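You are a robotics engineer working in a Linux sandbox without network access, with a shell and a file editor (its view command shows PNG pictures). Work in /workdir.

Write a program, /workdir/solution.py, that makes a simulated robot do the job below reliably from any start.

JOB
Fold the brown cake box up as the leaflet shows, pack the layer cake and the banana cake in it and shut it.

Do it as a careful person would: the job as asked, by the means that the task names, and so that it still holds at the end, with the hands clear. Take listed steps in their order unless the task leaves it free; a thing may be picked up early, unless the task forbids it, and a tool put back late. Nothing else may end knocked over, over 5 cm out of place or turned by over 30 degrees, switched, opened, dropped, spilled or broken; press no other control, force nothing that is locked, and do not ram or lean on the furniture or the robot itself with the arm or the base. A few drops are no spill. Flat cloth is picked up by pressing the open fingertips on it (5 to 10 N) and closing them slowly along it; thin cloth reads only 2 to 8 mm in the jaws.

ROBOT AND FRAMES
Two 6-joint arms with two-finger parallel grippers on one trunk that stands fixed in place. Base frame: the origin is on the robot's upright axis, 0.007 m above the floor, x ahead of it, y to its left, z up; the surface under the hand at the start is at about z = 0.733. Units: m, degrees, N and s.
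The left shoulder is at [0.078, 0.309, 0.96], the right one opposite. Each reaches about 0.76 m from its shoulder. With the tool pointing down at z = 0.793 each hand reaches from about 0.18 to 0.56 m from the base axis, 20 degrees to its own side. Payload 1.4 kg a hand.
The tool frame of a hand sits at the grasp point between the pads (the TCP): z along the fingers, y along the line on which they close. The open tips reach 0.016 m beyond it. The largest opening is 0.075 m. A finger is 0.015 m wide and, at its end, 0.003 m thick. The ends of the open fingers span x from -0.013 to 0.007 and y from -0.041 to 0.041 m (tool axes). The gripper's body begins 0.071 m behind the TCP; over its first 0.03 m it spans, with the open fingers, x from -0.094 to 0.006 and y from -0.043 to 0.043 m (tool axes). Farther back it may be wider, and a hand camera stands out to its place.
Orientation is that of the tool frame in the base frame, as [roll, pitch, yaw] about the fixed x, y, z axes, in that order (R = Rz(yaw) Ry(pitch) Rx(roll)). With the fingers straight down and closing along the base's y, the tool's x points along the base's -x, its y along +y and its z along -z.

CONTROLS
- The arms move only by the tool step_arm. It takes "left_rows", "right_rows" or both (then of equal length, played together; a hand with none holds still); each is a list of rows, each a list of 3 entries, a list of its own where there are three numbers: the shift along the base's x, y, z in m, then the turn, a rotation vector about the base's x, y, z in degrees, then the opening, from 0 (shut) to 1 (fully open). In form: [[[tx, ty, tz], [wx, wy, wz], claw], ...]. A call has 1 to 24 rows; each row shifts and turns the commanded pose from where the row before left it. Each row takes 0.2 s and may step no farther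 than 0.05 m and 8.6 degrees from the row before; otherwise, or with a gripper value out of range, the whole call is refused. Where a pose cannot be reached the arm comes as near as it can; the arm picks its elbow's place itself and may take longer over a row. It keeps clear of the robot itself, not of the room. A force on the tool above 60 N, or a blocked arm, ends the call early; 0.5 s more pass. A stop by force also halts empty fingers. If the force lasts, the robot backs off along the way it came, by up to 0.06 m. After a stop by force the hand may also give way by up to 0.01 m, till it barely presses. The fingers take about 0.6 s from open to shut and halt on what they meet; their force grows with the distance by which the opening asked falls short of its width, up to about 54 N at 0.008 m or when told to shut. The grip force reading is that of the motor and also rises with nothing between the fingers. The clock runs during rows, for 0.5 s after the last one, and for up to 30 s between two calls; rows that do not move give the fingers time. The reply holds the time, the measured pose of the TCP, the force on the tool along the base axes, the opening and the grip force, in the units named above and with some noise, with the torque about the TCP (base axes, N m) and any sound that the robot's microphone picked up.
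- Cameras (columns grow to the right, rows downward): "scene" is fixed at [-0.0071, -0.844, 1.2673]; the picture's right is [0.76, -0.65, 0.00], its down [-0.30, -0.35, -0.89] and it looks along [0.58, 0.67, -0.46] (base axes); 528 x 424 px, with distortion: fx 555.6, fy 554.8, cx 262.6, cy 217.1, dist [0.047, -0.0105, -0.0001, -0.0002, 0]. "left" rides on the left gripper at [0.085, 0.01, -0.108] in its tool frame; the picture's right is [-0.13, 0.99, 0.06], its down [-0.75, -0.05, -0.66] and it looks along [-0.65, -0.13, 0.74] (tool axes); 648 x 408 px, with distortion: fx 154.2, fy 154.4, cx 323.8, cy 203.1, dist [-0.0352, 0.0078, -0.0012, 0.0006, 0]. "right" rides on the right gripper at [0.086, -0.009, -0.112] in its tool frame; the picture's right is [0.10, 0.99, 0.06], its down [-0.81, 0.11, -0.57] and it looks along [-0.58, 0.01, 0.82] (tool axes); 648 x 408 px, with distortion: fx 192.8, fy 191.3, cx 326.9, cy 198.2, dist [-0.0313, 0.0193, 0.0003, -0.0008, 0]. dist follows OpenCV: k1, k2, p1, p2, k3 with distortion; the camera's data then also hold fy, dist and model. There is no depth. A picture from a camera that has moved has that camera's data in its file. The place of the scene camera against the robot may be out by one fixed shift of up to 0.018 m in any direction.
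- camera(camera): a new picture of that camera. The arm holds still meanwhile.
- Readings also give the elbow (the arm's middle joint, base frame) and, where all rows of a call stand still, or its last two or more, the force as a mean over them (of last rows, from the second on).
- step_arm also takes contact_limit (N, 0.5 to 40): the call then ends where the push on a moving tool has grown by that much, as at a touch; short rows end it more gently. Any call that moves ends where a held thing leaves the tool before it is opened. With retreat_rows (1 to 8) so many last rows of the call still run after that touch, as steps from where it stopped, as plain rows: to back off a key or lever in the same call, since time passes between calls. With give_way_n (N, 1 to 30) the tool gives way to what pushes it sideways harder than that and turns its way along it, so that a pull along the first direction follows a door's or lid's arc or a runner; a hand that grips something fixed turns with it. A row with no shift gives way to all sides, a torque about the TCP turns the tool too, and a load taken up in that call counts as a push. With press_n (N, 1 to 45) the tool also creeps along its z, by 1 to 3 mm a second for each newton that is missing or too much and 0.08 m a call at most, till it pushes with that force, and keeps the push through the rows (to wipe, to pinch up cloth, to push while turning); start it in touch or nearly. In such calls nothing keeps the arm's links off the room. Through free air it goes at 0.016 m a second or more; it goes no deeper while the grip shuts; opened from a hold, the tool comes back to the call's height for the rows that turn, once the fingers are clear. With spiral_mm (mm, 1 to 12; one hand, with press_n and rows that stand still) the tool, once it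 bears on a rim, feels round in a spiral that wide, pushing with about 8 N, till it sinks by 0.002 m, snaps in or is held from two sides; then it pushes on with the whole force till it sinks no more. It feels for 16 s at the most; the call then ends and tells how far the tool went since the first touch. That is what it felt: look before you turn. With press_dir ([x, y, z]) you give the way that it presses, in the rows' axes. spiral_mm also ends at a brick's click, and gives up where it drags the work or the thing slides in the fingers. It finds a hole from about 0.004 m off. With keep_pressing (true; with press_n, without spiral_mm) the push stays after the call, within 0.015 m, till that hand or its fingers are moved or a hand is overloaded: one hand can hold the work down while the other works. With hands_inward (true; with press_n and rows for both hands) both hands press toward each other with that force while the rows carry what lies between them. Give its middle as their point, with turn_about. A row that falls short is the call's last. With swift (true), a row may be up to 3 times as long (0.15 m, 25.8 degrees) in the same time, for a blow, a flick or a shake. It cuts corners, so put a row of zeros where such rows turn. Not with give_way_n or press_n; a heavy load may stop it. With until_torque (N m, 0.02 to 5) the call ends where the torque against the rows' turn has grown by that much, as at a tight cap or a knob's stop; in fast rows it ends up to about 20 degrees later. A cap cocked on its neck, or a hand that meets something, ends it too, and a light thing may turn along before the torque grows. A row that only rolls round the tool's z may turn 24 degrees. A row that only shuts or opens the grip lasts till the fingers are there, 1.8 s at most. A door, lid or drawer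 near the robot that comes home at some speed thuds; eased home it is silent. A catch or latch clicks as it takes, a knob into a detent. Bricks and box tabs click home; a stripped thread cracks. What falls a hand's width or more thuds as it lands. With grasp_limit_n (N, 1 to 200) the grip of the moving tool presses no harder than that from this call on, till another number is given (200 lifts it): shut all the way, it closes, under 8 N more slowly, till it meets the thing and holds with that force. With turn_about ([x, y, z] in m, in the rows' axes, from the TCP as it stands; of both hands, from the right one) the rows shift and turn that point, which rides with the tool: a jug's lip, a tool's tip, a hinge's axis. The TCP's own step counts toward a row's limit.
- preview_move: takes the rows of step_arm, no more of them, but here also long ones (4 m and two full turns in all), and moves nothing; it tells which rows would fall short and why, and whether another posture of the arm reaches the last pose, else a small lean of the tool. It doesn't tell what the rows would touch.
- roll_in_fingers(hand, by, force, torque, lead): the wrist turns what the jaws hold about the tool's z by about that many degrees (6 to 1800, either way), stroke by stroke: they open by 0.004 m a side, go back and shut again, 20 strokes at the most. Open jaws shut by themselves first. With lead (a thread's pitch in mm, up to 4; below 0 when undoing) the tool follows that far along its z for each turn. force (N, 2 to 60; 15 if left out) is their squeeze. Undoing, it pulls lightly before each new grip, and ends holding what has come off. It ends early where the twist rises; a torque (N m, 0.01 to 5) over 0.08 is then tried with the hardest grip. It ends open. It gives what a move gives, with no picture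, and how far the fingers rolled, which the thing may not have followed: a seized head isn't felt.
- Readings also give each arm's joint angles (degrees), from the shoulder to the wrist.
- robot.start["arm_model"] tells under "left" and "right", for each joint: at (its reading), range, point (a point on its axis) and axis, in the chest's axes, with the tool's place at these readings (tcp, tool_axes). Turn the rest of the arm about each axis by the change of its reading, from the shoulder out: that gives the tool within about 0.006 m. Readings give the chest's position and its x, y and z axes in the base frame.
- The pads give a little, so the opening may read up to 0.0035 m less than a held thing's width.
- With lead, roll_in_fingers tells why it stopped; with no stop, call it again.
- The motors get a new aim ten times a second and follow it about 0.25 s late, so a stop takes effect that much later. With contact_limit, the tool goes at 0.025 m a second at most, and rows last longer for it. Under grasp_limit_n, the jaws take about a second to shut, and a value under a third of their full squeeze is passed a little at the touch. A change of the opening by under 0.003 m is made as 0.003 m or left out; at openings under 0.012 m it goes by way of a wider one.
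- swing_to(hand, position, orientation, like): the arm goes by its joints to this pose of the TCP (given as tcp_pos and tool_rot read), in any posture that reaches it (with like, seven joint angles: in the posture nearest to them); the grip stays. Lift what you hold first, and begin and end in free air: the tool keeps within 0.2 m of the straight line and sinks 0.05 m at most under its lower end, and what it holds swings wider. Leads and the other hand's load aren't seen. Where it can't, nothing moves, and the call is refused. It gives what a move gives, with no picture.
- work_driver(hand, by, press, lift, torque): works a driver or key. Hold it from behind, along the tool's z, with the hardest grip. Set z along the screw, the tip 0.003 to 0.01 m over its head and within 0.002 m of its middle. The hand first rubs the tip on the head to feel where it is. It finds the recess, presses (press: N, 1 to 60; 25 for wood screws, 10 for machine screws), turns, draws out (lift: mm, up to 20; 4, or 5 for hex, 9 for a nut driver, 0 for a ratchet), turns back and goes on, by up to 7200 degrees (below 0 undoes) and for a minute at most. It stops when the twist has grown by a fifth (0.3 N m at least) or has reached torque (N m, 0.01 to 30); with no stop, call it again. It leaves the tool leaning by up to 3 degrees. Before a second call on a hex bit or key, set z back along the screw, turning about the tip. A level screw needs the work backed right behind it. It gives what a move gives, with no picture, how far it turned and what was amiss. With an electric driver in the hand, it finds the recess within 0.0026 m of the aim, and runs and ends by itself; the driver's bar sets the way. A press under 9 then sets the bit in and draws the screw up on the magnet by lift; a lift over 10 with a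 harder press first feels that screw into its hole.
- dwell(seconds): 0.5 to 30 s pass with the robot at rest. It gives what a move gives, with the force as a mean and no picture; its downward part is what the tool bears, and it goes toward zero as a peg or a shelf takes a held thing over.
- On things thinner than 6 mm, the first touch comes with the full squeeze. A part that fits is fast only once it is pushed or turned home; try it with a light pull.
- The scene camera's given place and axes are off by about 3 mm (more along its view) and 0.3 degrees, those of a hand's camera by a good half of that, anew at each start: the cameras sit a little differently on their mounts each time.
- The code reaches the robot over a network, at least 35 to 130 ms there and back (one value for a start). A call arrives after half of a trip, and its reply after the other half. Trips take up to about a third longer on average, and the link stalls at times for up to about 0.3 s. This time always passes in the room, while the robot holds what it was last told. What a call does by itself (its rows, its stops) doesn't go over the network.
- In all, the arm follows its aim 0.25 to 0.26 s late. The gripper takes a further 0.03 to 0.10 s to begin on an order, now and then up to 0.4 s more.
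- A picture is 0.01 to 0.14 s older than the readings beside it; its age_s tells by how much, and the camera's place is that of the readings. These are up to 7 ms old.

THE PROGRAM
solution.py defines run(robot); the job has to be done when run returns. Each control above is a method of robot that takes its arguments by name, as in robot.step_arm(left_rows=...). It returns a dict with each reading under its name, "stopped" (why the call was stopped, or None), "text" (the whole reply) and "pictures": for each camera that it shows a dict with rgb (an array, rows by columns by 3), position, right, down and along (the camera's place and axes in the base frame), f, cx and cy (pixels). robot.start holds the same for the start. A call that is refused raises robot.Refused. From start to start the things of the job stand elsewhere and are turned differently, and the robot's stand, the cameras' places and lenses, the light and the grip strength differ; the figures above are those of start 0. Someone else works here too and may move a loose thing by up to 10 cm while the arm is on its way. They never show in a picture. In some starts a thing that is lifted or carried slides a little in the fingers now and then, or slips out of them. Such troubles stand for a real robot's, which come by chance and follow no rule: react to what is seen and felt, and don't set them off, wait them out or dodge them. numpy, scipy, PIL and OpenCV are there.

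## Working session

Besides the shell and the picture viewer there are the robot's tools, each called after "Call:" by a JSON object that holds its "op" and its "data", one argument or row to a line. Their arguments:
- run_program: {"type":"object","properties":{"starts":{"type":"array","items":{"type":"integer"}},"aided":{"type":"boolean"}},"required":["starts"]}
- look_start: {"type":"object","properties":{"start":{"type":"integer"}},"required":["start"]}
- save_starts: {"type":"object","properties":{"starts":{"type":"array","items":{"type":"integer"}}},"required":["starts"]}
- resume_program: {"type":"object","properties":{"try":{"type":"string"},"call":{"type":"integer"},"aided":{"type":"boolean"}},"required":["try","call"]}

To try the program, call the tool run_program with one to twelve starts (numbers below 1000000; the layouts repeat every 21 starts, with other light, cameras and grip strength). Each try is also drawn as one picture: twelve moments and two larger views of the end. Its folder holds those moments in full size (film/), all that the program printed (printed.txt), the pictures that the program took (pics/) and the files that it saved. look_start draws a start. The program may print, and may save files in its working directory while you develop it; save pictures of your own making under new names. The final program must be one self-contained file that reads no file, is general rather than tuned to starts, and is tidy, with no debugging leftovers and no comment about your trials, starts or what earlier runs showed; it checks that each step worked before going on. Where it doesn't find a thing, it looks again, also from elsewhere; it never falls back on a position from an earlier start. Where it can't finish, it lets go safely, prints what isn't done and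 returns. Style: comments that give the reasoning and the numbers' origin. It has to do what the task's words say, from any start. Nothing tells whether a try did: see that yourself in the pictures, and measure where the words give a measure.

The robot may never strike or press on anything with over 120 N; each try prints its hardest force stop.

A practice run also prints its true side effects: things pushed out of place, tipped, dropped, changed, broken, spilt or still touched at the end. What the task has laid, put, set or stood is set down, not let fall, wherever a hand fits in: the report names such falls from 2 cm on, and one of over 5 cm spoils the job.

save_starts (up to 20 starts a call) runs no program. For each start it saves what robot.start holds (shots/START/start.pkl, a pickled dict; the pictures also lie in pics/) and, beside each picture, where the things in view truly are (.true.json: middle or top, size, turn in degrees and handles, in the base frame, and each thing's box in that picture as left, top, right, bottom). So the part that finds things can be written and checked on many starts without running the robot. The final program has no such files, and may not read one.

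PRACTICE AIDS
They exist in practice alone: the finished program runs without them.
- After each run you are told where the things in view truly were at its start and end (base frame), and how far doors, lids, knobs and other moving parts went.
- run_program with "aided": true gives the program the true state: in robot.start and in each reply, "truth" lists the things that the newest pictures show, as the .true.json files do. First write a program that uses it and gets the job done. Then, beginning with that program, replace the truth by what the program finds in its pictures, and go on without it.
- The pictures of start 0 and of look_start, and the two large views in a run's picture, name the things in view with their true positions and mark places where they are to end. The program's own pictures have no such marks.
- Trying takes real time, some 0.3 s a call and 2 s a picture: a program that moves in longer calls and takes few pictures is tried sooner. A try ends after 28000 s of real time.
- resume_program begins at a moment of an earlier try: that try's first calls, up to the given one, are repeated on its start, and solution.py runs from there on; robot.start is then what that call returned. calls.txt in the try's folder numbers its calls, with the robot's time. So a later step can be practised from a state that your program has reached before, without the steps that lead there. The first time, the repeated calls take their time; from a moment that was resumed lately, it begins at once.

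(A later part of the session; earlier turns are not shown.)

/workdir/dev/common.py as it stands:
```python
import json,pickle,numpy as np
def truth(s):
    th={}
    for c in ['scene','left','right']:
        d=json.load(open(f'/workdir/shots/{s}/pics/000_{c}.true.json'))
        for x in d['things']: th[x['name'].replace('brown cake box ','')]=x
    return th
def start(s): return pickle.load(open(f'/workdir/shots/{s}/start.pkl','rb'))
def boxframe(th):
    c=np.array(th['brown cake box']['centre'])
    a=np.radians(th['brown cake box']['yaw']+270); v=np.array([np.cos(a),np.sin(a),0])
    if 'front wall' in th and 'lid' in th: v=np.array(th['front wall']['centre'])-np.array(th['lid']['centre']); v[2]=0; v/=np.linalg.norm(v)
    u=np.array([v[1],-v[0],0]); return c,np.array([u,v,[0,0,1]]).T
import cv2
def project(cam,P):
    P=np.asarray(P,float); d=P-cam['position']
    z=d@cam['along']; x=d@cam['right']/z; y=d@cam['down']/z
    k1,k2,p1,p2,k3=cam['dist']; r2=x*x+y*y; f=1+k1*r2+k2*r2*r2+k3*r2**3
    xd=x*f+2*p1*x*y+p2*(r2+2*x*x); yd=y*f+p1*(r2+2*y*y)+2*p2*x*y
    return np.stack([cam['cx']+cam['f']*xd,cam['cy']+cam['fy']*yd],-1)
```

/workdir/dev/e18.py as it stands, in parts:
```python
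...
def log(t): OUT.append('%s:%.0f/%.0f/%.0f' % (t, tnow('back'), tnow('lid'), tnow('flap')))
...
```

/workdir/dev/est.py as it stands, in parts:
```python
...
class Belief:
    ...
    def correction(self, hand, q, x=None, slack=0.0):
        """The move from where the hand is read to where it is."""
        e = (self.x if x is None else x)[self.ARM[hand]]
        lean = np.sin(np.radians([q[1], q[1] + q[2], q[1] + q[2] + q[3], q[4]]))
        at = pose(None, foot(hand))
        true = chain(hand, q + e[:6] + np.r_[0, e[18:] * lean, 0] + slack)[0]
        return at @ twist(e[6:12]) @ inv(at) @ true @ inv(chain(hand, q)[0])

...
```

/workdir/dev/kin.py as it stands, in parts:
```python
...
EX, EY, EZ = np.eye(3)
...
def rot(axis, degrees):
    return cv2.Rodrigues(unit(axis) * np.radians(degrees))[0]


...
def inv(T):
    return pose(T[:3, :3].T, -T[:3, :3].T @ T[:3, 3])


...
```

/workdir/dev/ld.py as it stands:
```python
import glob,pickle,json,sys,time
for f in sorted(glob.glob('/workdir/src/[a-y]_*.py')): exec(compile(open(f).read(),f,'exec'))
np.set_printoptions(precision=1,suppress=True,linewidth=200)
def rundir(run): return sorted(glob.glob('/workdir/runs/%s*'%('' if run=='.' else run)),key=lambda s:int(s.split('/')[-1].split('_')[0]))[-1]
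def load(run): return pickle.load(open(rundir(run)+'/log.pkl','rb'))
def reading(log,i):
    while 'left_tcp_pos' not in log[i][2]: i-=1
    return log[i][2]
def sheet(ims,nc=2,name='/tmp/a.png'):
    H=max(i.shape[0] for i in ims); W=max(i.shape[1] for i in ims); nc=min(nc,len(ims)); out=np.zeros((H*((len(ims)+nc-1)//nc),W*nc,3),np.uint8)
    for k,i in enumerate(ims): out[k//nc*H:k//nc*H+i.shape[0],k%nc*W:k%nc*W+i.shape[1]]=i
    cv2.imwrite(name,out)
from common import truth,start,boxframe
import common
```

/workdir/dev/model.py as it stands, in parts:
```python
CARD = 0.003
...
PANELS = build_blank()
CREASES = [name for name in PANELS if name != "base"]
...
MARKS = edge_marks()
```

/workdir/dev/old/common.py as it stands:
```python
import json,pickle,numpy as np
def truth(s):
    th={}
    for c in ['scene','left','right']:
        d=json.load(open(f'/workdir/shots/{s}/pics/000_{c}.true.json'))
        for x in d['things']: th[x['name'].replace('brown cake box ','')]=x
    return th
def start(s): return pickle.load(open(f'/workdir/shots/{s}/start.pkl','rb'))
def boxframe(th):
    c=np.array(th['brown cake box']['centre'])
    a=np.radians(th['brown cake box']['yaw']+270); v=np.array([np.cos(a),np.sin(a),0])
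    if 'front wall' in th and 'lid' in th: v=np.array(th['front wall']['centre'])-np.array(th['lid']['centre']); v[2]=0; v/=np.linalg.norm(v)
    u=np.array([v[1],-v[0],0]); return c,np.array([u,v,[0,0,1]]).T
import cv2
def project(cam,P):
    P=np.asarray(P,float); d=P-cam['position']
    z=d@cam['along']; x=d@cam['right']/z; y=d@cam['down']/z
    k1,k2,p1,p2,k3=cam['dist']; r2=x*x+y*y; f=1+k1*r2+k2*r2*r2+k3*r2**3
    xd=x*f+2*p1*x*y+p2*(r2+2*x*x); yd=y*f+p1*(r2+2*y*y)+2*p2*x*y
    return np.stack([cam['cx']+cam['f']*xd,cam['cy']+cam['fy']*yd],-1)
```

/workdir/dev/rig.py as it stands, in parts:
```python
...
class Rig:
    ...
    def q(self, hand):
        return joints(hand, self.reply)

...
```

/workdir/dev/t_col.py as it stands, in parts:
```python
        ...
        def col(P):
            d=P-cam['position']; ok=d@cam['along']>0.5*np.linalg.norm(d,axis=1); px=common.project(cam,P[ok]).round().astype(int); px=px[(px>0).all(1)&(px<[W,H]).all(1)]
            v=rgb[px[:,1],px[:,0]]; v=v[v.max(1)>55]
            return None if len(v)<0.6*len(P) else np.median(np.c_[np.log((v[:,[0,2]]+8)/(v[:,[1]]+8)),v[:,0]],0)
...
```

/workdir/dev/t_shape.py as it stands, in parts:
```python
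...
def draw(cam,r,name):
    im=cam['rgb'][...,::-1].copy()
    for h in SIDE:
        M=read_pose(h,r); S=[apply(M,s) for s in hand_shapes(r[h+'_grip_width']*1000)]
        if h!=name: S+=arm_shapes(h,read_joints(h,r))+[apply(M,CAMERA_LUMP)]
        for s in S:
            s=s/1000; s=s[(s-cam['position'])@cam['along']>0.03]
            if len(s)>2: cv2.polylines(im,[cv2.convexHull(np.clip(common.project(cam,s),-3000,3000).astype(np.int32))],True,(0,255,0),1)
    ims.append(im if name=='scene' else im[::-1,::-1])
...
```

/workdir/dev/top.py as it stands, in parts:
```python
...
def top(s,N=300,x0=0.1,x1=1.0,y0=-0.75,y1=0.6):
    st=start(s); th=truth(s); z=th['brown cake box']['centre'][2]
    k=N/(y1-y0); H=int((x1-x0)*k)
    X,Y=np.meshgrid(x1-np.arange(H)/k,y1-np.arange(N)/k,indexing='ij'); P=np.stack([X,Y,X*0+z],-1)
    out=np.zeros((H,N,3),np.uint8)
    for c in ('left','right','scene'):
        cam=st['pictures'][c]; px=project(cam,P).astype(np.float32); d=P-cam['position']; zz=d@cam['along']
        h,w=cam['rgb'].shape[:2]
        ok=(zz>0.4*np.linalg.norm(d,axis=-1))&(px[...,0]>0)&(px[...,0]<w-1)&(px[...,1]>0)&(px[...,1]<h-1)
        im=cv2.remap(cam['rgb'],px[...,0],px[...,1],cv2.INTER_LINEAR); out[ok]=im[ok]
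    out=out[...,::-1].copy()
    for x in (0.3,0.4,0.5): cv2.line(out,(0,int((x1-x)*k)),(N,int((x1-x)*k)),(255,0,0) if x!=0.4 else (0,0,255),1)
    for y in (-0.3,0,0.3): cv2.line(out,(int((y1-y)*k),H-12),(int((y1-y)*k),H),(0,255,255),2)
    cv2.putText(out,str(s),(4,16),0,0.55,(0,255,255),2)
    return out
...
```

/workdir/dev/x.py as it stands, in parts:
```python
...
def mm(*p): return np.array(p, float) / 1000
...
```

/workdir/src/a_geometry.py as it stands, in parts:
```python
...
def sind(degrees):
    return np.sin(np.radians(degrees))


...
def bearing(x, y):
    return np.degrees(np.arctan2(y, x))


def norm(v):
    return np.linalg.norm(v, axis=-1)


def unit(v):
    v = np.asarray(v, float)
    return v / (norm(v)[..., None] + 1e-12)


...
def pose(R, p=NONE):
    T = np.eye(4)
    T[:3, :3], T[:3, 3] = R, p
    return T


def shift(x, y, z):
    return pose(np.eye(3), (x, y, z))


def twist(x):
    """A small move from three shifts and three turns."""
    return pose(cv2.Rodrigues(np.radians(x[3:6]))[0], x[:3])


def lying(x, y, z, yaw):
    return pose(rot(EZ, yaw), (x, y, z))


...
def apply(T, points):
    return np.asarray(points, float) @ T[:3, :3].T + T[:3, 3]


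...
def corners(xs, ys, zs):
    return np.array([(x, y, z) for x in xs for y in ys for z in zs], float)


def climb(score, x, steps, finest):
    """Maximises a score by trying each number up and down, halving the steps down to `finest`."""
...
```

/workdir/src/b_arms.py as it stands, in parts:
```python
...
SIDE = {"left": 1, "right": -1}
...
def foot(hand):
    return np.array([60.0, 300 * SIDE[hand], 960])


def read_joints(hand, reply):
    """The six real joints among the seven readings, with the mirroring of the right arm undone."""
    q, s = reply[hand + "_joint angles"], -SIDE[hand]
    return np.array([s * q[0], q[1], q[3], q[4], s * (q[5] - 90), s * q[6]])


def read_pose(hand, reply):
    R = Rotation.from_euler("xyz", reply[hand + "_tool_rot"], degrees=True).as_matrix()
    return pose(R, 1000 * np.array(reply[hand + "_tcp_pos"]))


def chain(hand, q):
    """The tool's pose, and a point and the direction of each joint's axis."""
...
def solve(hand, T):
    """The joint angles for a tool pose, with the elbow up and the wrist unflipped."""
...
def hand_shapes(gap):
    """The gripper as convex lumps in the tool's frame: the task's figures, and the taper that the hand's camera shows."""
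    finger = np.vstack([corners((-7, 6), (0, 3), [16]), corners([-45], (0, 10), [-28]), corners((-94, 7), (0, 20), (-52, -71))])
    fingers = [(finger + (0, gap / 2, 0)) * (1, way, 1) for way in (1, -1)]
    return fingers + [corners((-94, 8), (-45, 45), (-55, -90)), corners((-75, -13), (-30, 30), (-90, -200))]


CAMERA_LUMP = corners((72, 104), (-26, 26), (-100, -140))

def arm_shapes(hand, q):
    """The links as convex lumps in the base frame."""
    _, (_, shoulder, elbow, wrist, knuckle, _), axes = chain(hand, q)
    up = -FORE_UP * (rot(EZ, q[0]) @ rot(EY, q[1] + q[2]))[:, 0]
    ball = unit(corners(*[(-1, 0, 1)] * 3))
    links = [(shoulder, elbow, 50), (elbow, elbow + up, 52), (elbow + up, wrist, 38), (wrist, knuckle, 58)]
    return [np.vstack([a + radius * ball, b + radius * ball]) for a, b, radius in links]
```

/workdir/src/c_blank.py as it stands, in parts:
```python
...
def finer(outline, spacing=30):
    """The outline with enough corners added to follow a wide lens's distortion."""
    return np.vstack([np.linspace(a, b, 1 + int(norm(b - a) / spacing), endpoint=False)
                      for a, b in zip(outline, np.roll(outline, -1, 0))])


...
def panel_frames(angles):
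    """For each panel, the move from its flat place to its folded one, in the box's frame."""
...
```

```bash
cd /workdir/src && python3 - <<'E'
s=open('b_arms.py').read()
s=s.replace("corners((-94, 8), (-45, 45), (-55, -90))","corners((-94, 8), (-45, 45), (-60, -90))")
s=s.replace("CAMERA_LUMP = corners((72, 104), (-26, 26), (-100, -140))","CAMERA_LUMP = np.vstack([corners((72, 104), (-24, 24), (-100, -136)), corners([-20], (-6, 6), (-112, -128))])")
open('b_arms.py','w').write(s)
E
cat > d_vision.py <<'E'


# ---------------------------------------------------------------- seeing the box

# Colours are log(red/green) and log(blue/green), counted from the grey table's, which takes out light and colour cast.
BROWN = np.array([0.14, -0.20])


def sample(image, px):
    px = px.astype(np.float32)
    return cv2.remap(image, px[..., 0], px[..., 1], cv2.INTER_LINEAR, borderMode=cv2.BORDER_REPLICATE)


def grow(mask, pixels):
    return cv2.dilate(mask, np.ones((2 * pixels + 1,) * 2, np.uint8))


def likeness(hue, colour):
    """0 to 1: whether a hue lies in the colour's direction from grey, and at least half as far. Shade deepens it."""
    along = hue @ colour / (colour @ colour)
    across = hue @ (colour[1], -colour[0]) / (colour @ colour)
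    return (np.clip(0.5 + (along - 0.55) / 0.3, 0, 1) / (1 + (across / (0.2 + 0.3 * np.abs(along))) ** 6)).astype(np.float32)


class View:
    """One picture, with its lens and the robot's readings at that moment."""

    def __init__(self, name, picture, reply):
        self.name, self.lens, self.reply = name, picture, reply
        self.q = {hand: read_joints(hand, reply) for hand in SIDE}
        U, _, V = np.linalg.svd(np.column_stack([picture["right"], picture["down"], picture["along"]]))
        self.read = pose(U @ V, 1000 * np.array(picture["position"]))
        self.rgb = cv2.GaussianBlur(np.asarray(picture["rgb"], np.float32), (0, 0), 0.7)
        self.shape = self.rgb.shape[:2]
        self.hue = np.log((self.rgb[..., [0, 2]] + 8) / (self.rgb[..., [1]] + 8))
        self.slack = np.zeros(6)
        self.clear = self.card = self.votes = None

    def project(self, P):
        """Pixels of points in the camera's frame."""
        lens = self.lens
        z = np.maximum(P[..., 2], 2.0)
        x, y = P[..., 0] / z, P[..., 1] / z
        k1, k2, p1, p2, k3 = lens.get("dist", np.zeros(5))
        # The lens's polynomial holds only as far out as the picture's corners.
        r2 = np.minimum(x * x + y * y, 1.2 * (lens["cx"] ** 2 + lens["cy"] ** 2) / lens["f"] ** 2)
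        g = 1 + r2 * (k1 + r2 * (k2 + r2 * k3)) + 2 * np.clip(p1 * y + p2 * x, -0.01, 0.01)
        return np.stack([lens["cx"] + lens["f"] * (x * g + p2 * r2), lens["cy"] + lens.get("fy", lens["f"]) * (y * g + p1 * r2)], -1)

    def shows(self, P):
        """Which points in the camera's frame are in the picture and not behind the robot."""
        return (norm(P[..., :2]) < 2.3 * (P[..., 2] - 10)) & (sample(self.clear, np.atleast_3d(self.project(P).T).T) > 0.99).reshape(P.shape[:-1])

    def paint(self, outlines, scale=1.0, convex=False):
        """The mask that these outlines, in the camera's frame, cover."""
        mask = np.zeros([int(n * scale) for n in self.shape], np.uint8)
        px = np.int32(16 * ((self.project(np.vstack(outlines)) + 0.5) * scale - 0.5))
        for part in np.split(px, np.cumsum([len(outline) for outline in outlines])[:-1]):
            if len(part) > 2:
                cv2.fillPoly(mask, [cv2.convexHull(part) if convex else part], 1, shift=4)
        return mask

    def balance(self, region):
        """Counts hues from the table's, taken as the greyer half of a region that is mostly table."""
        hue = self.hue[(region > 0) & (self.clear > 0)]
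        if len(hue) > 50:
            warmth = hue[:, 0] - hue[:, 1]
            self.hue = self.hue - np.median(hue[warmth <= np.percentile(warmth, 60)], 0)

    def mark_card(self, region):
        """Marks the card, learning its shade in this picture from the brown pixels of a region."""
        hue = self.hue[(region > 0) & (self.clear > 0)]
        hue = hue[likeness(hue, 0.7 * BROWN) > 0.5]
        shade = np.median(hue, 0) if len(hue) > 200 else BROWN
        self.card = likeness(self.hue, shade * min(1, 0.27 / norm(shade)))
        self.votes = cv2.resize((2 * self.card - 1) * self.clear, (self.shape[1] // 2, self.shape[0] // 2), interpolation=cv2.INTER_AREA)


class Belief:
    """A Kalman filter over the errors of the arms and cameras, the box's place and the angles of its creases.

    Each arm has six joint offsets, a move of its foot, a move of its camera and four sags that go with the posture.
    Each picture may besides be off by a little slack of its own, for what that model leaves out.
    """
    ARM = {"left": slice(0, 22), "right": slice(22, 44)}
    SCENE, PLACE, FOLDS = slice(44, 50), slice(50, 54), slice(54, 54 + len(CREASES))

    def __init__(self):
        # The task's figures: joints of 2 to 6 degrees in all, camera mounts of 2 to 3 mm, a scene shift of up to 18 mm.
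        arm = [2, 2, 2, 2.5, 2.5, 2.5] + [5, 5, 5, 1, 1, 1] + [2, 2, 3.5, 0.2, 0.2, 0.2] + [0.5, 0.5, 0.7, 0.4]
        sigma = arm * 2 + [10, 10, 10, 0.3, 0.3, 0.3] + [20, 20, 12, 3] + [0.01] * len(CREASES)
        self.x, self.cov = np.zeros(len(sigma)), np.diag(np.square(sigma))

    @property
    def place(self):
        """The box's x, y, z and yaw."""
        return self.x[self.PLACE]

    @property
    def box(self):
        return lying(*self.place)

    @property
    def folds(self):
        return dict(zip(CREASES, self.x[self.FOLDS]))

    def doubt(self, i, sigma):
        self.cov[i], self.cov[:, i] = 0, 0
        self.cov[i, i] = sigma ** 2

    def expect(self, crease, angle, sigma):
        """Tells the filter what a crease should now measure; an angle of None leaves it as it was."""
        i = self.FOLDS.start + CREASES.index(crease)
        self.x[i] = self.x[i] if angle is None else angle
        self.doubt(i, sigma)

    def jostle(self, sigma):
        """Tells the filter that the box may have slid by about so much."""
        for i, s in enumerate((sigma, sigma, 0.7, sigma / 3), self.PLACE.start):
            self.doubt(i, s)

    def freeze(self):
        """Ends the calibration, so that no later misfit can spoil it."""
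        for i in range(self.PLACE.start):
            self.doubt(i, 1e-3)

    def correction(self, hand, q, x=None, slack=0.0):
        """The move from where the hand is read to where it is."""
        e = (self.x if x is None else x)[self.ARM[hand]]
        lean = sind([q[1], q[1] + q[2], q[1] + q[2] + q[3], q[4]])
        at = shift(*foot(hand))
        bent = chain(hand, q + e[:6] + np.r_[0, e[18:] * lean, 0] + slack)[0]
        return at @ twist(e[6:12]) @ inv(at) @ bent @ inv(chain(hand, q)[0])

    def camera(self, view, x=None, slack=None):
        x = self.x if x is None else x
        slack = view.slack if slack is None else slack
        if view.name == "scene":
            return view.read @ twist(x[self.SCENE] + slack * [8, 8, 8, 0.3, 0.3, 0.3])
        return self.correction(view.name, view.q[view.name], x, slack) @ view.read @ twist(x[self.ARM[view.name]][12:18])

    def camera_slopes(self, view):
        """How points in the camera's frame shift and turn with each state and with the picture's slack."""
        n = len(self.x)
        part = self.ARM.get(view.name, self.SCENE)
        C, slopes = self.camera(view), np.zeros((6, n + 6))
        for i in [*range(part.start, part.stop), *range(n, n + 6)]:
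            y = np.r_[self.x, view.slack]
            y[i] += 0.01
            D = inv(self.camera(view, y[:n], y[n:])) @ C
            slopes[:, i] = np.r_[D[:3, 3], D[2, 1], D[0, 2], D[1, 0]] / 0.01
        return slopes

    def frames(self, x):
        B = lying(*x[self.PLACE])
        return {name: B @ F for name, F in panel_frames(dict(zip(CREASES, x[self.FOLDS]))).items()}

    @staticmethod
    def silhouette(view, T, frames, scale=1.0):
        return view.paint([apply(T @ frames[name], RIMS[name]) for name in PANELS], scale)

    def mask_robot(self, view):
        T, lumps = inv(self.camera(view)), []
        for hand in SIDE:
            to_camera = T @ self.correction(hand, view.q[hand])
            shapes = hand_shapes(1000 * view.reply[hand + "_grip_width"]) + [CAMERA_LUMP] * (hand != view.name)
            lumps += [apply(to_camera @ read_pose(hand, view.reply), shape) for shape in shapes]
            if hand != view.name:
                lumps += [apply(to_camera, shape) for shape in arm_shapes(hand, view.q[hand])]
        hidden = view.paint([lump[lump[:, 2] > 25] for lump in lumps], convex=True)
        hidden[[0, -1]], hidden[:, [0, -1]] = 1, 1
        view.clear = np.float32(1 - grow(hidden, 3))

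    def prepare(self, view):
        self.mask_robot(view)
        box = self.silhouette(view, inv(self.camera(view)), self.frames(self.x))
        view.balance(grow(box, 40) - grow(box, 8))
        view.mark_card(box)
        return view

    def search(self, views):
        """A rough fit: moves whatever is doubtful about the box until its silhouette covers the most card."""
        cameras = [inv(self.camera(view)) for view in views]
        sigma = np.sqrt(np.diag(self.cov))

        def score(x):
            frames = self.frames(x)
            votes = sum((view.votes * self.silhouette(view, T, frames, 0.5)).sum() for view, T in zip(views, cameras))
            return votes - 8 * (((x - self.x) / sigma) ** 2).sum()

        x, steps = self.x.copy(), np.where(sigma > 2.5, sigma, 0)
        steps[:self.PLACE.start], steps[self.PLACE.start + 2] = 0, 0
        for i in range(self.FOLDS.start, self.FOLDS.stop):
            if sigma[i] >= 15:
                x[i] = max(range(0, 121, 6), key=lambda angle: score(np.r_[x[:i], angle, x[i + 1:]]))
                steps[i] = 12
        return climb(score, x, steps, 0.8)

    def outline(self, view, T, frames):
        """The model's edge points that border on the background: panel, place, pixel and outward normal of each."""
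        eye, parts = inv(T)[:3, 3], []
        for k, (name, F) in enumerate(frames.items()):
            P, out = apply(F, MARKS[name][0]), MARKS[name][1] @ F[:3, :3].T
            # A cut edge is bright enough to count as card only where it faces up; else the visible face's end shows.
            lit = (((eye - P) * out).sum(1) > 0) & (out[:, 2] > 0.3)
            face = np.sign((eye - P) @ F[:3, 2]) * np.where(lit, -1, 1)
            parts.append((np.full(len(P), k), P + np.outer(face * CARD / 2, F[:3, 2]), out, np.cross(F[:3, 2], out)))
        panel, P, out, along = (np.concatenate(part) for part in zip(*parts))
        px = view.project(apply(T, P))
        normal = unit(view.project(apply(T, P + along)) - px) @ [[0, -1], [1, 0]]
        spread = (normal * (view.project(apply(T, P + out)) - px)).sum(1)
        normal *= np.sign(spread)[:, None]
        beyond = px[:, None] + np.array([1.5, 3, 6])[:, None] * normal[:, None]
        keep = view.shows(apply(T, P)) & ~sample(self.silhouette(view, T, frames), beyond).any(1) & (np.abs(spread) > 0.08)
        return panel[keep], P[keep], px[keep], normal[keep]

    def edges(self, view, slopes, x, reach):
        """Looks across the model's outline for the card's edge. Gives the misses (px), their slopes and the number sought."""
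        C, frames = self.camera(view, x), self.frames(x)
        panel, P, px, normal = self.outline(view, inv(C), frames)
        if len(P) == 0:
            return np.zeros(0), np.zeros((0, len(x) + 6)), 0
        offsets = np.arange(-reach - 3, reach + 3.1, 0.5)
        lines = px[:, None] + offsets[:, None] * normal[:, None]
        card, colour = sample(view.card, lines), sample(view.rgb, lines)
        step = card[:, 1:-11] * (1 - card[:, 11:-1]) * sample(view.clear, lines)[:, 6:-6]
        contrast = norm(colour[:, 5:-7] - colour[:, 7:-5])
        i = np.arange(len(P))
        j = np.clip((step * contrast ** (0.3 if reach > 6 else 1)).argmax(1), 1, step.shape[1] - 2)
        a, b, c = contrast[i, j - 1], contrast[i, j], contrast[i, j + 1]
        miss = offsets[6 + j] + 0.5 * np.clip(0.5 * (a - c) / np.minimum(a - 2 * b + c, -1e-3), -1, 1)

        seen = apply(inv(C), P)
        G = np.stack([((view.project(seen + 0.01 * e) - px) * normal).sum(1) / 0.01 for e in np.eye(3)], 1)
        J = np.hstack([G, np.cross(seen, G)]) @ slopes
        G = G @ C[:3, :3].T
        J[:, self.PLACE] = np.c_[G, np.radians(np.cross(P - x[self.PLACE][:3], G)[:, 2])]
        for k, name in enumerate(frames):
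            while name != "base":
                parent, at, axis, _ = PANELS[name]
                lever = np.cross(frames[name][:3, :3] @ axis, P[panel == k] - apply(frames[name], at))
                J[panel == k, self.FOLDS.start + CREASES.index(name)] = np.radians((lever * G[panel == k]).sum(1))
                name = parent
        found = step[i, j] > 0.3
        return miss[found], J[found], len(P)

    def update(self, views, slacks, reaches=(8, 6, 4, 3, 3)):
        """Fits the state to the pictures and keeps it if it fits. Gives the share of the outline that was found in place."""
        n, x = len(self.x), self.search(views)
        slopes = [self.camera_slopes(view) for view in views]
        prior = np.diag(np.r_[np.zeros(n), np.repeat(slacks, 6) ** -2.0])
        prior[:n, :n] = np.linalg.inv(self.cov)
        y = np.r_[x - self.x, np.zeros(6 * len(views))]
        for reach in reaches:
            misses, rows, sought = zip(*[self.edges(view, slope, x, reach) for view, slope in zip(views, slopes)])
            J = np.vstack([np.c_[row[:, :n], np.kron(own, row[:, n:])] for row, own in zip(rows, np.eye(len(views)))])
            r = np.concatenate(misses) + J @ y
            for turn in range(6):  # wrong edges are weighed down step by step
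                weight = (1 + ((r - J @ y) / max(0.8, reach / (1.5 + turn))) ** 2) ** -2 / max(1.0, reach / 4) ** 2
                information = J.T @ (J * weight[:, None]) + prior
                y = np.linalg.solve(information, J.T @ (weight * r))
            x = self.x + y[:n]
            for view, slack in zip(views, y[n:].reshape(-1, 6)):
                view.slack = slack
        share = (np.abs(r - J @ y) < 1.5).sum() / max(sum(sought), 60)
        if share > 0.5:
            self.x, self.cov = x, np.linalg.inv(information)[:n, :n]
        else:
            for view in views:
                view.slack = np.zeros(6)
        return share


# The part of the table that the arms can reach, as a grid for views from above. The task gives the height, to 1 cm.
CELL, TABLE_Z = 5, 737.0
GRID = np.mgrid[100:850:CELL, -750:650:CELL, 0:1][..., 0].transpose(1, 2, 0).astype(float)


def from_above(belief, view, image, z):
    """An image of the view laid onto the grid at height z, and where the view sees the grid."""
    P = apply(inv(belief.camera(view)), GRID + z * EZ)
    return sample(image, view.project(P)), view.shows(P)


def find_blank(belief, views):
    """Slides the flat blank's outline over the pictures, seen from above, and sets the best place."""
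    votes = 0
    for view in views:
        belief.mask_robot(view)
        middle = finer(corners((380, 680), (-450, 300), [TABLE_Z])[[0, 1, 3, 2]])
        region = view.paint([apply(inv(belief.camera(view)), middle)])
        view.balance(region)
        view.mark_card(region)
        card, seen = from_above(belief, view, view.card, TABLE_Z)
        votes = votes + np.float32((2 * card - 1) * seen) * (2 if view.name == "scene" else 1)
    best, half = -np.inf, 380 // CELL
    for yaw in range(-180, 180, 4):
        stencil = np.zeros((2 * half + 1,) * 2, np.uint8)
        for _, _, _, outline in PANELS.values():
            cv2.fillPoly(stencil, [np.int32(np.round((outline @ rot(EZ, yaw).T)[:, 1::-1] / CELL) + half)], 1)
        match = cv2.filter2D(votes, -1, np.float32(2.0 * stencil - grow(stencil, 5)), borderType=cv2.BORDER_CONSTANT)
        if match.max() > best:
            best = match.max()
            belief.place[:] = *GRID[np.unravel_index(match.argmax(), match.shape)][:2], TABLE_Z, yaw
E
cd /workdir/dev && cat > t_find.py <<'E'
from ld import *
for s in range(40):
    st=start(s); c,R=boxframe(truth(s)); t=np.r_[c*1000,bearing(*R[:2,0])]; b=Belief(); t0=time.time()
    V=[View(n,st['pictures'][n],st) for n in ('scene','right','left')]
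    find_blank(b,V); e0=b.place-t; t1=time.time(); sh=[]
    for v in V: sh.append(b.update([b.prepare(v)],[0.15],(25,25,16,10,6,4,3,3)))
    print(s,e0.round().astype(int),'%.2f %.2f %.2f'%tuple(sh),(b.place-t).round().astype(int),end=' | ' if s%2==0 else '\n')
print(t1-t0,time.time()-t1)
E
python3 t_find.py
```

```text
0 [-11  -7   3   0] 0.85 0.87 0.77 [-3 -3  3  0] | 1 [ 16  39 -12  -2] 0.93 0.99 0.92 [ 0  9 -7  0]
2 [ 11  35  -5 -17] 0.33 0.91 0.90 [ 3 11  6  0] | 3 [ 9  7 -7  1] 0.93 0.96 0.60 [ 7 -3 -1  0]
4 [-397  472  -12   -2] 0.28 0.00 0.05 [-397  472  -12   -2] | 5 [ 7  4 -9 -2] 0.98 0.98 0.93 [-8  7 -3  0]
6 [16 28 -2  1] 0.97 0.95 0.97 [ 0  5 -5  0] | 7 [  1  25 -10  -3] 0.94 0.93 0.89 [-5  3 -4  0]
8 [ -6 -11   4   3] 0.90 0.99 0.84 [3 2 2 0] | 9 [11  4 -2 -1] 1.00 0.74 0.93 [-5 -1 -9  0]
10 [-15  -2   2   2] 0.95 0.89 0.95 [-6  4 -1  0] | 11 [  1 -26 -12   1] 0.98 1.00 0.95 [5 2 2 0]
12 [ 0 12 -2  0] 0.98 1.00 0.91 [ 0 11  1  0] | 13 [-12   6   0  -2] 0.95 0.99 0.97 [-2 -2 -6  0]
14 [19 23 -6 -2] 0.95 0.96 0.83 [ 1 11 -5  0] | 15 [12 -3 -1 -1] 0.87 0.99 0.72 [ 9  3 -2 -1]
16 [ -6  28 -12  -2] 0.99 0.93 0.71 [5 4 6 0] | 17 [ 1 13  2  0] 0.99 0.99 0.92 [-3  5 -4  0]
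18 [-17 -18 -11  -1] 0.98 0.90 0.83 [ 8 -2 -1  0] | 19 [ 16  29 -11   2] 0.94 0.93 0.85 [-7  7 -6  0]
20 [ 7 10  4 -1] 0.97 0.99 0.87 [-1  4  0  0] | 21 [-1  8  3  0] 0.97 0.90 0.91 [1 1 0 0]
22 [  1   9 -12   2] 0.82 0.70 0.92 [ -1   5 -17   1] | 23 [  1 -25  -5  -1] 0.93 0.99 0.88 [ 3 -4 -2  0]
24 [ 4  2 -7  5] 0.96 0.88 0.94 [ 3 -5  1  0] | 25 [  3  12 -12  -2] 1.00 0.98 0.91 [ 0  0 -4  0]
26 [ 192 -606   -9   42] 0.00 0.14 0.05 [ 192 -606   -9   42] | 27 [ 1 13 -2  1] 0.84 0.91 0.96 [ 3 12 -1  0]
28 [ 11  30 -10   1] 0.91 0.98 0.91 [ 2  8 -4  0] | 29 [19 -1  4 -1] 0.93 0.98 0.94 [13  5  1  0]
30 [11 14 -2 -1] 0.96 0.97 0.92 [-3  7 -5  0] | 31 [-10   3   2  -2] 0.91 0.98 0.88 [-7  4  0  0]
32 [ 16  19 -12   1] 1.00 0.99 0.97 [10  6 -4  0] | 33 [10 -8 -2  0] 0.97 1.00 0.94 [ 6  2 -2  0]
34 [-7  6  0 -2] 0.97 0.99 0.89 [-4  9 -5  0] | 35 [ 4  8 -6 -2] 0.95 0.99 0.92 [-4  1 -5  0]
36 [ 7 12 -1 -1] 0.98 0.97 0.91 [ 2  7 -4  0] | 37 [ 14  33 -12  -2] 0.85 0.51 0.88 [ 7 -6 -8  0]
38 [-4 -7  2  0] 0.86 0.99 0.99 [-6 -2 -2  0] | 39 [  8  27 -11  -1] 0.86 0.98 0.91 [6 8 1 0]
0.31234169006347656 0.22249507904052734
```

```bash
cd /workdir/src && python3 - <<'E'
s=open('d_vision.py').read()
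i=s.index('def find_blank')
s=s[:i]+'''def slide(votes, outlines, ring, allowed):
    """Slides and turns a flat shape over a map of votes. Gives the best distinct places as (score, x, y, yaw)."""
    half, found = int(max(norm(outline).max() for outline in outlines) / CELL) + ring + 1, []
    for yaw in range(-180, 180, 4):
        stencil = np.zeros((2 * half + 1,) * 2, np.uint8)
        for outline in outlines:
            cv2.fillPoly(stencil, [np.int32(16 * ((outline @ rot(EZ, yaw).T)[:, 1::-1] / CELL + half))], 1, shift=4)
        kernel = np.float32(2.0 * stencil - grow(stencil, ring)) / stencil.sum()
        match = np.where(allowed, cv2.filter2D(np.float32(votes), -1, kernel, borderType=cv2.BORDER_CONSTANT), -np.inf)
        found.append((match.max(), *GRID[np.unravel_index(match.argmax(), match.shape)][:2], yaw))
    best = []
    for place in sorted(found, reverse=True):
        if all(np.abs(np.subtract(place, other)[1:] / (30, 30, 10)).max() > 1 for other in best):
            best.append(place)
    return best[:4]


def find_blank(views):
    """A first belief, from pictures of the flat blank; None if no two cameras agree on it."""
    votes, belief = 0, Belief()
    for view in views:
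        belief.mask_robot(view)
        region = view.paint([apply(inv(belief.camera(view)), TABLE_MIDDLE)])
        view.balance(region)
        view.mark_card(region)
        card, seen = from_above(belief, view, view.card, TABLE_Z)
        votes = votes + (2 * card - 1) * seen * (2 if view.name == "scene" else 1)
    best, most = None, 1.4
    for _, x, y, yaw in slide(votes, list(RIMS.values()), 5, (np.abs(GRID[..., :2] - (480, -50)) < (170, 420)).all(-1)):
        belief = Belief()
        belief.place[:] = x, y, TABLE_Z, yaw
        shares = [belief.update([belief.prepare(view)], [STEADY], WIDE) for view in views]
        if sum(shares) > most:
            best, most = belief, sum(shares)
    return best
'''
s=s.replace('''.transpose(1, 2, 0).astype(float)
''','''.transpose(1, 2, 0).astype(float)
TABLE_MIDDLE = finer(corners((380, 680), (-450, 300), [TABLE_Z])[[0, 1, 3, 2]])
''')
s=s.replace('''BROWN = np.array([0.14, -0.20])
''','''BROWN = np.array([0.14, -0.20])
# How far across the model's outline each round of a fit looks (px). An uncalibrated hand is off by up to 25 px.
NARROW, WIDE = (8, 6, 4, 3, 3), (25, 25, 16, 10, 6, 4, 3, 3)
# A picture's own slack in degrees a joint: small for the camera that the work goes by, larger for those that only help.
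STEADY, LOOSE = 0.15, 0.4
''').replace("reaches=(8, 6, 4, 3, 3)","reaches=NARROW")
s=s.replace('''        n, x = len(self.x), self.search(views)
''','''        n, x = len(self.x), self.search(views)
''')
s=s.replace('''    def prepare(self, view):
''','''    def prepare(self, view):
        view.slack = np.zeros(6)
''').replace('''        else:
            for view in views:
                view.slack = np.zeros(6)
''','')
open('d_vision.py','w').write(s)
E
cd /workdir/dev && cat > t_find.py <<'E'
from ld import *
for s in range(40):
    st=start(s); c,R=boxframe(truth(s)); t=np.r_[c*1000,bearing(*R[:2,0])]
    b=find_blank([View(n,st['pictures'][n],st) for n in ('scene','right','left')])
    if b is None or abs(b.place-t).max()>12: print(s,b and b.place-t)
E
python3 t_find.py
cat >> ld.py <<'E'
TK = {'near side':'right side','far side':'left side','near front ear':'right front ear','far front ear':'left front ear','near back ear':'right back ear','far back ear':'left back ear',
      'front':'front wall','top':'wall top','inner':'inner wall','back':'back wall','lid':'lid','near wing':'right lid wing','far wing':'left lid wing','flap':'lid flap'}
def tplace(th):
    b = th['brown cake box']; yaw = (b['yaw'] + 360) % 360 - 180
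    pts = [(np.array(th[k]['pivot']) - b['centre'], a) for k, a in (('left side', 0), ('front wall', 90), ('right side', 180), ('back wall', 270)) if k in th]
    d = [((bearing(p[0], p[1]) - a - yaw + 180) % 360 - 180) for p, a in pts]
    return np.r_[np.array(b['centre']) * 1000, yaw + np.clip(np.sum(d) / (len(d) + 1),-.5,.5)]
def overlay(b,v,label=''):
    im=np.clip(v.rgb[...,::-1]*(0.55+0.45*v.clear[...,None]),0,255).astype(np.uint8).copy(); T=inv(b.camera(v)); fr=b.frames(b.x)
    for n in PANELS: cv2.polylines(im,[np.int32(16*v.project(apply(T@fr[n],RIMS[n])))],True,(255,120,0),1,cv2.LINE_AA,4)
    for p in b.outline(v,T,fr)[2]: cv2.circle(im,tuple(np.int32(16*p)),16,(0,255,0),-1,cv2.LINE_AA,4)
    if v.name!='scene': im=im[::-1,::-1].copy()
    cv2.putText(im,label,(4,16),0,0.55,(0,255,255),2); return im
E
cat > t_track.py <<'E'
from ld import *
import copy
rng=np.random.default_rng(0)
def views(run):
    log=load(run); th={}
    for i,x in enumerate(log):
        if not x: continue
        th=th|{t['name'].replace('brown cake box ',''):t for t in x[2].get('truth',[])}
        if x[0]=='camera':
            n=x[1]['camera']; yield i,View(n,x[2]['pictures'][n],reading(log,i)),th
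st=load('024')[0][2]; b=find_blank([View(n,st['pictures'][n],st) for n in ('scene','right','left')])
for i,v,th in views('024'):
    if i<28: print('%.2f'%b.update([b.prepare(v)],[STEADY],WIDE),end=' '); t0=tplace(th)
b.freeze(); off=b.place-t0; print(off); ims=[]; E={}
for run in sys.argv[1].split(','):
  for i,v,th in views(run):
    if i<28: continue
    c=copy.deepcopy(b); t=tplace(th)+off; c.place[:]=t+rng.normal(size=4)*[10,10,0,3]; c.jostle(12); tf={}
    for k in CREASES:
        tf[k]=a=th[TK[k]]['now'] if TK[k] in th else 0
        if abs(a)>3 and k not in('top',): c.expect(k,a+rng.normal()*5,8)
        else: c.expect(k,a,0.3)
    t1=time.time(); sh=c.update([c.prepare(v)],[STEADY]); dt=time.time()-t1; sg=np.sqrt(np.diag(c.cov))
    o=' '.join('%s%+.0f'%(''.join(w[0] for w in k.split()),c.folds[k]-tf[k]) for j,k in enumerate(CREASES) if abs(tf[k])>3 and sg[54+j]<2.5 and k!='top')
    print(run,i,v.name[0],'%.2f'%sh,*['%.0f'%e for e in (c.place-t)[[0,1,3]]],o,end=' | ')
    if '%s:%d'%(run,i) in sys.argv[2:]: ims.append(overlay(c,v,'%s %d'%(run,i)))
print(dt)
if ims: sheet(ims)
E
python3 t_track.py 024,032,040
```

```text
14 [ 1.5 12.1 -4.   0.4]
22 [ -5.8  11.1 -18.2   0.8]
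26 None
0.95 1.00 0.95 0.96 0.97 0.92 0.99 0.97 0.98 0.96 0.91 0.98 [-8.7  2.8  2.2  0.2]
024 37 r 0.96 0 0 0  | 024 87 r 0.89 1 -2 -0 ns-3 nfe+1 | 024 127 r 0.07 0 -23 -4  | 024 135 r 0.92 -1 1 -0 ns-1 nbe+2 fs-0 fbe-0 | 024 146 l 0.78 1 -1 -0 ns-0 nfe+0 fs+0 ffe-0 | 024 154 l 0.78 -2 -0 -1 ns-2 nfe+1 fs+2 ffe-2 | 024 166 l 0.88 -1 1 -0 ns-2 fs+1 | 024 190 r 0.43 -12 17 1  | 024 195 r 0.33 10 -6 -4  | 024 200 s 0.92 0 1 0 f-2 ns-1 fs+4 | 024 203 s 0.94 0 0 0 f+0 ns-0 fs+3 | 024 204 r 0.25 -23 4 0  | 024 209 s 0.94 -0 0 0 ns-0 fs+2 | 024 210 r 0.05 4 13 3  | 024 214 s 0.92 -0 -0 0 ns+0 fs+3 | 024 215 r 0.51 -14 -1 -4 ns-5 fs-19 fbe-10 | 024 226 r 0.53 15 11 1  | 024 227 s 0.93 -1 -0 0 f+1 ns-0 fs+1 | 024 238 r 0.94 1 -1 0 fs-4 | 024 301 r 0.96 -1 1 0  | 024 333 r 0.94 -0 -3 0 fs-0 | 024 365 s 0.84 0 -2 -1 f-2 ns-2 | 032 127 r 0.17 -3 9 5  | 032 136 r 0.96 1 1 -0 ns-2 nbe+0 fs-0 fbe-0 | 032 148 l 0.73 0 -2 -0 ns+1 nfe+1 fs-0 ffe+0 | 032 157 l 0.81 -3 -2 -1 ns+1 nfe-1 fs+2 ffe-2 | 032 170 r 0.34 -4 -2 -9  | 032 178 l 0.81 1 -1 -0 fs+2 | 032 217 s 0.91 -1 -1 0 f+1 ns-1 fs+2 | 032 218 r 0.45 -11 10 -2  | 032 224 s 0.94 -1 -1 0 f+0 ns-3 fs+2 | 032 225 r 0.46 -11 12 -3  | 032 230 r 0.45 6 -15 -1  | 032 234 r 0.44 20 9 -2  | 032 236 r 0.40 14 -11 3  | 032 249 r 0.55 3 -3 -1 ns-1 fs+8 | 032 251 r 0.52 0 -0 -0 ns-0 fs-1 | 032 271 r 0.45 2 1 -1  | 032 275 r 0.00 14 11 6  | 032 276 s 0.00 5 -2 -4  | 032 277 l 0.00 13 -5 2  | 032 279 r 0.00 12 -1 -4  | 032 280 s 0.00 -3 -25 -1  | 032 281 l 0.00 18 -5 -2  | 032 282 s 0.00 -7 11 -1  | 040 341 r 0.82 -0 -1 0 nw-0 fs-1 | 040 374 r 0.85 -3 -3 1 b+5 l-4 fs-0 | 040 378 r 0.83 -2 0 0 f+2 b-20 f-0 fs-0 fw-1 | 040 379 s 0.51 -1 1 0 b+10 ns-2 | 040 380 l 0.80 2 0 0 b-20 nfe-3 fs+3 fbe+0 fw-0 | 040 386 l 0.82 3 -0 0 b-1 fs+1 ffe-12 fw+0 | 040 391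 l 0.81 1 -1 -0 f-2 i+12 b+0 ns-2 fs-1 fw-0 | 040 395 l 0.74 -3 5 -0 f+3 b+1 f+1 ns+3 nfe-8 fs-5 fw-1 | 040 399 l 0.90 2 1 -0 f-2 b+1 f-6 ns-2 nw+0 fs-0 ffe-11 fw+2 | 040 404 r 0.77 1 -4 -0 f-4 b-0 fs+2 | 040 433 s 0.99 -2 -3 0 ns-4 fs-3 | 040 443 s 0.98 -1 -2 -0 ns-3 | 040 451 s 0.91 -0 -4 1 ns-3 nw-0 | 0.13228797912597656
```

```bash
cd /workdir/dev && python3 t_track.py 024,040 024:127 024:203 024:146 040:399 >/dev/null; python3 - <<'E'
from ld import *
st=start(26); a=cv2.imread('/tmp/a.png'); sheet([st['pictures']['scene']['rgb'][...,::-1],st['pictures']['left']['rgb'][::-1,::-1,::-1]],2,'/tmp/b.png'); b=cv2.imread('/tmp/b.png'); cv2.imwrite('/tmp/a.png',np.vstack([a,b]))
E
```

```text
(no output)
```

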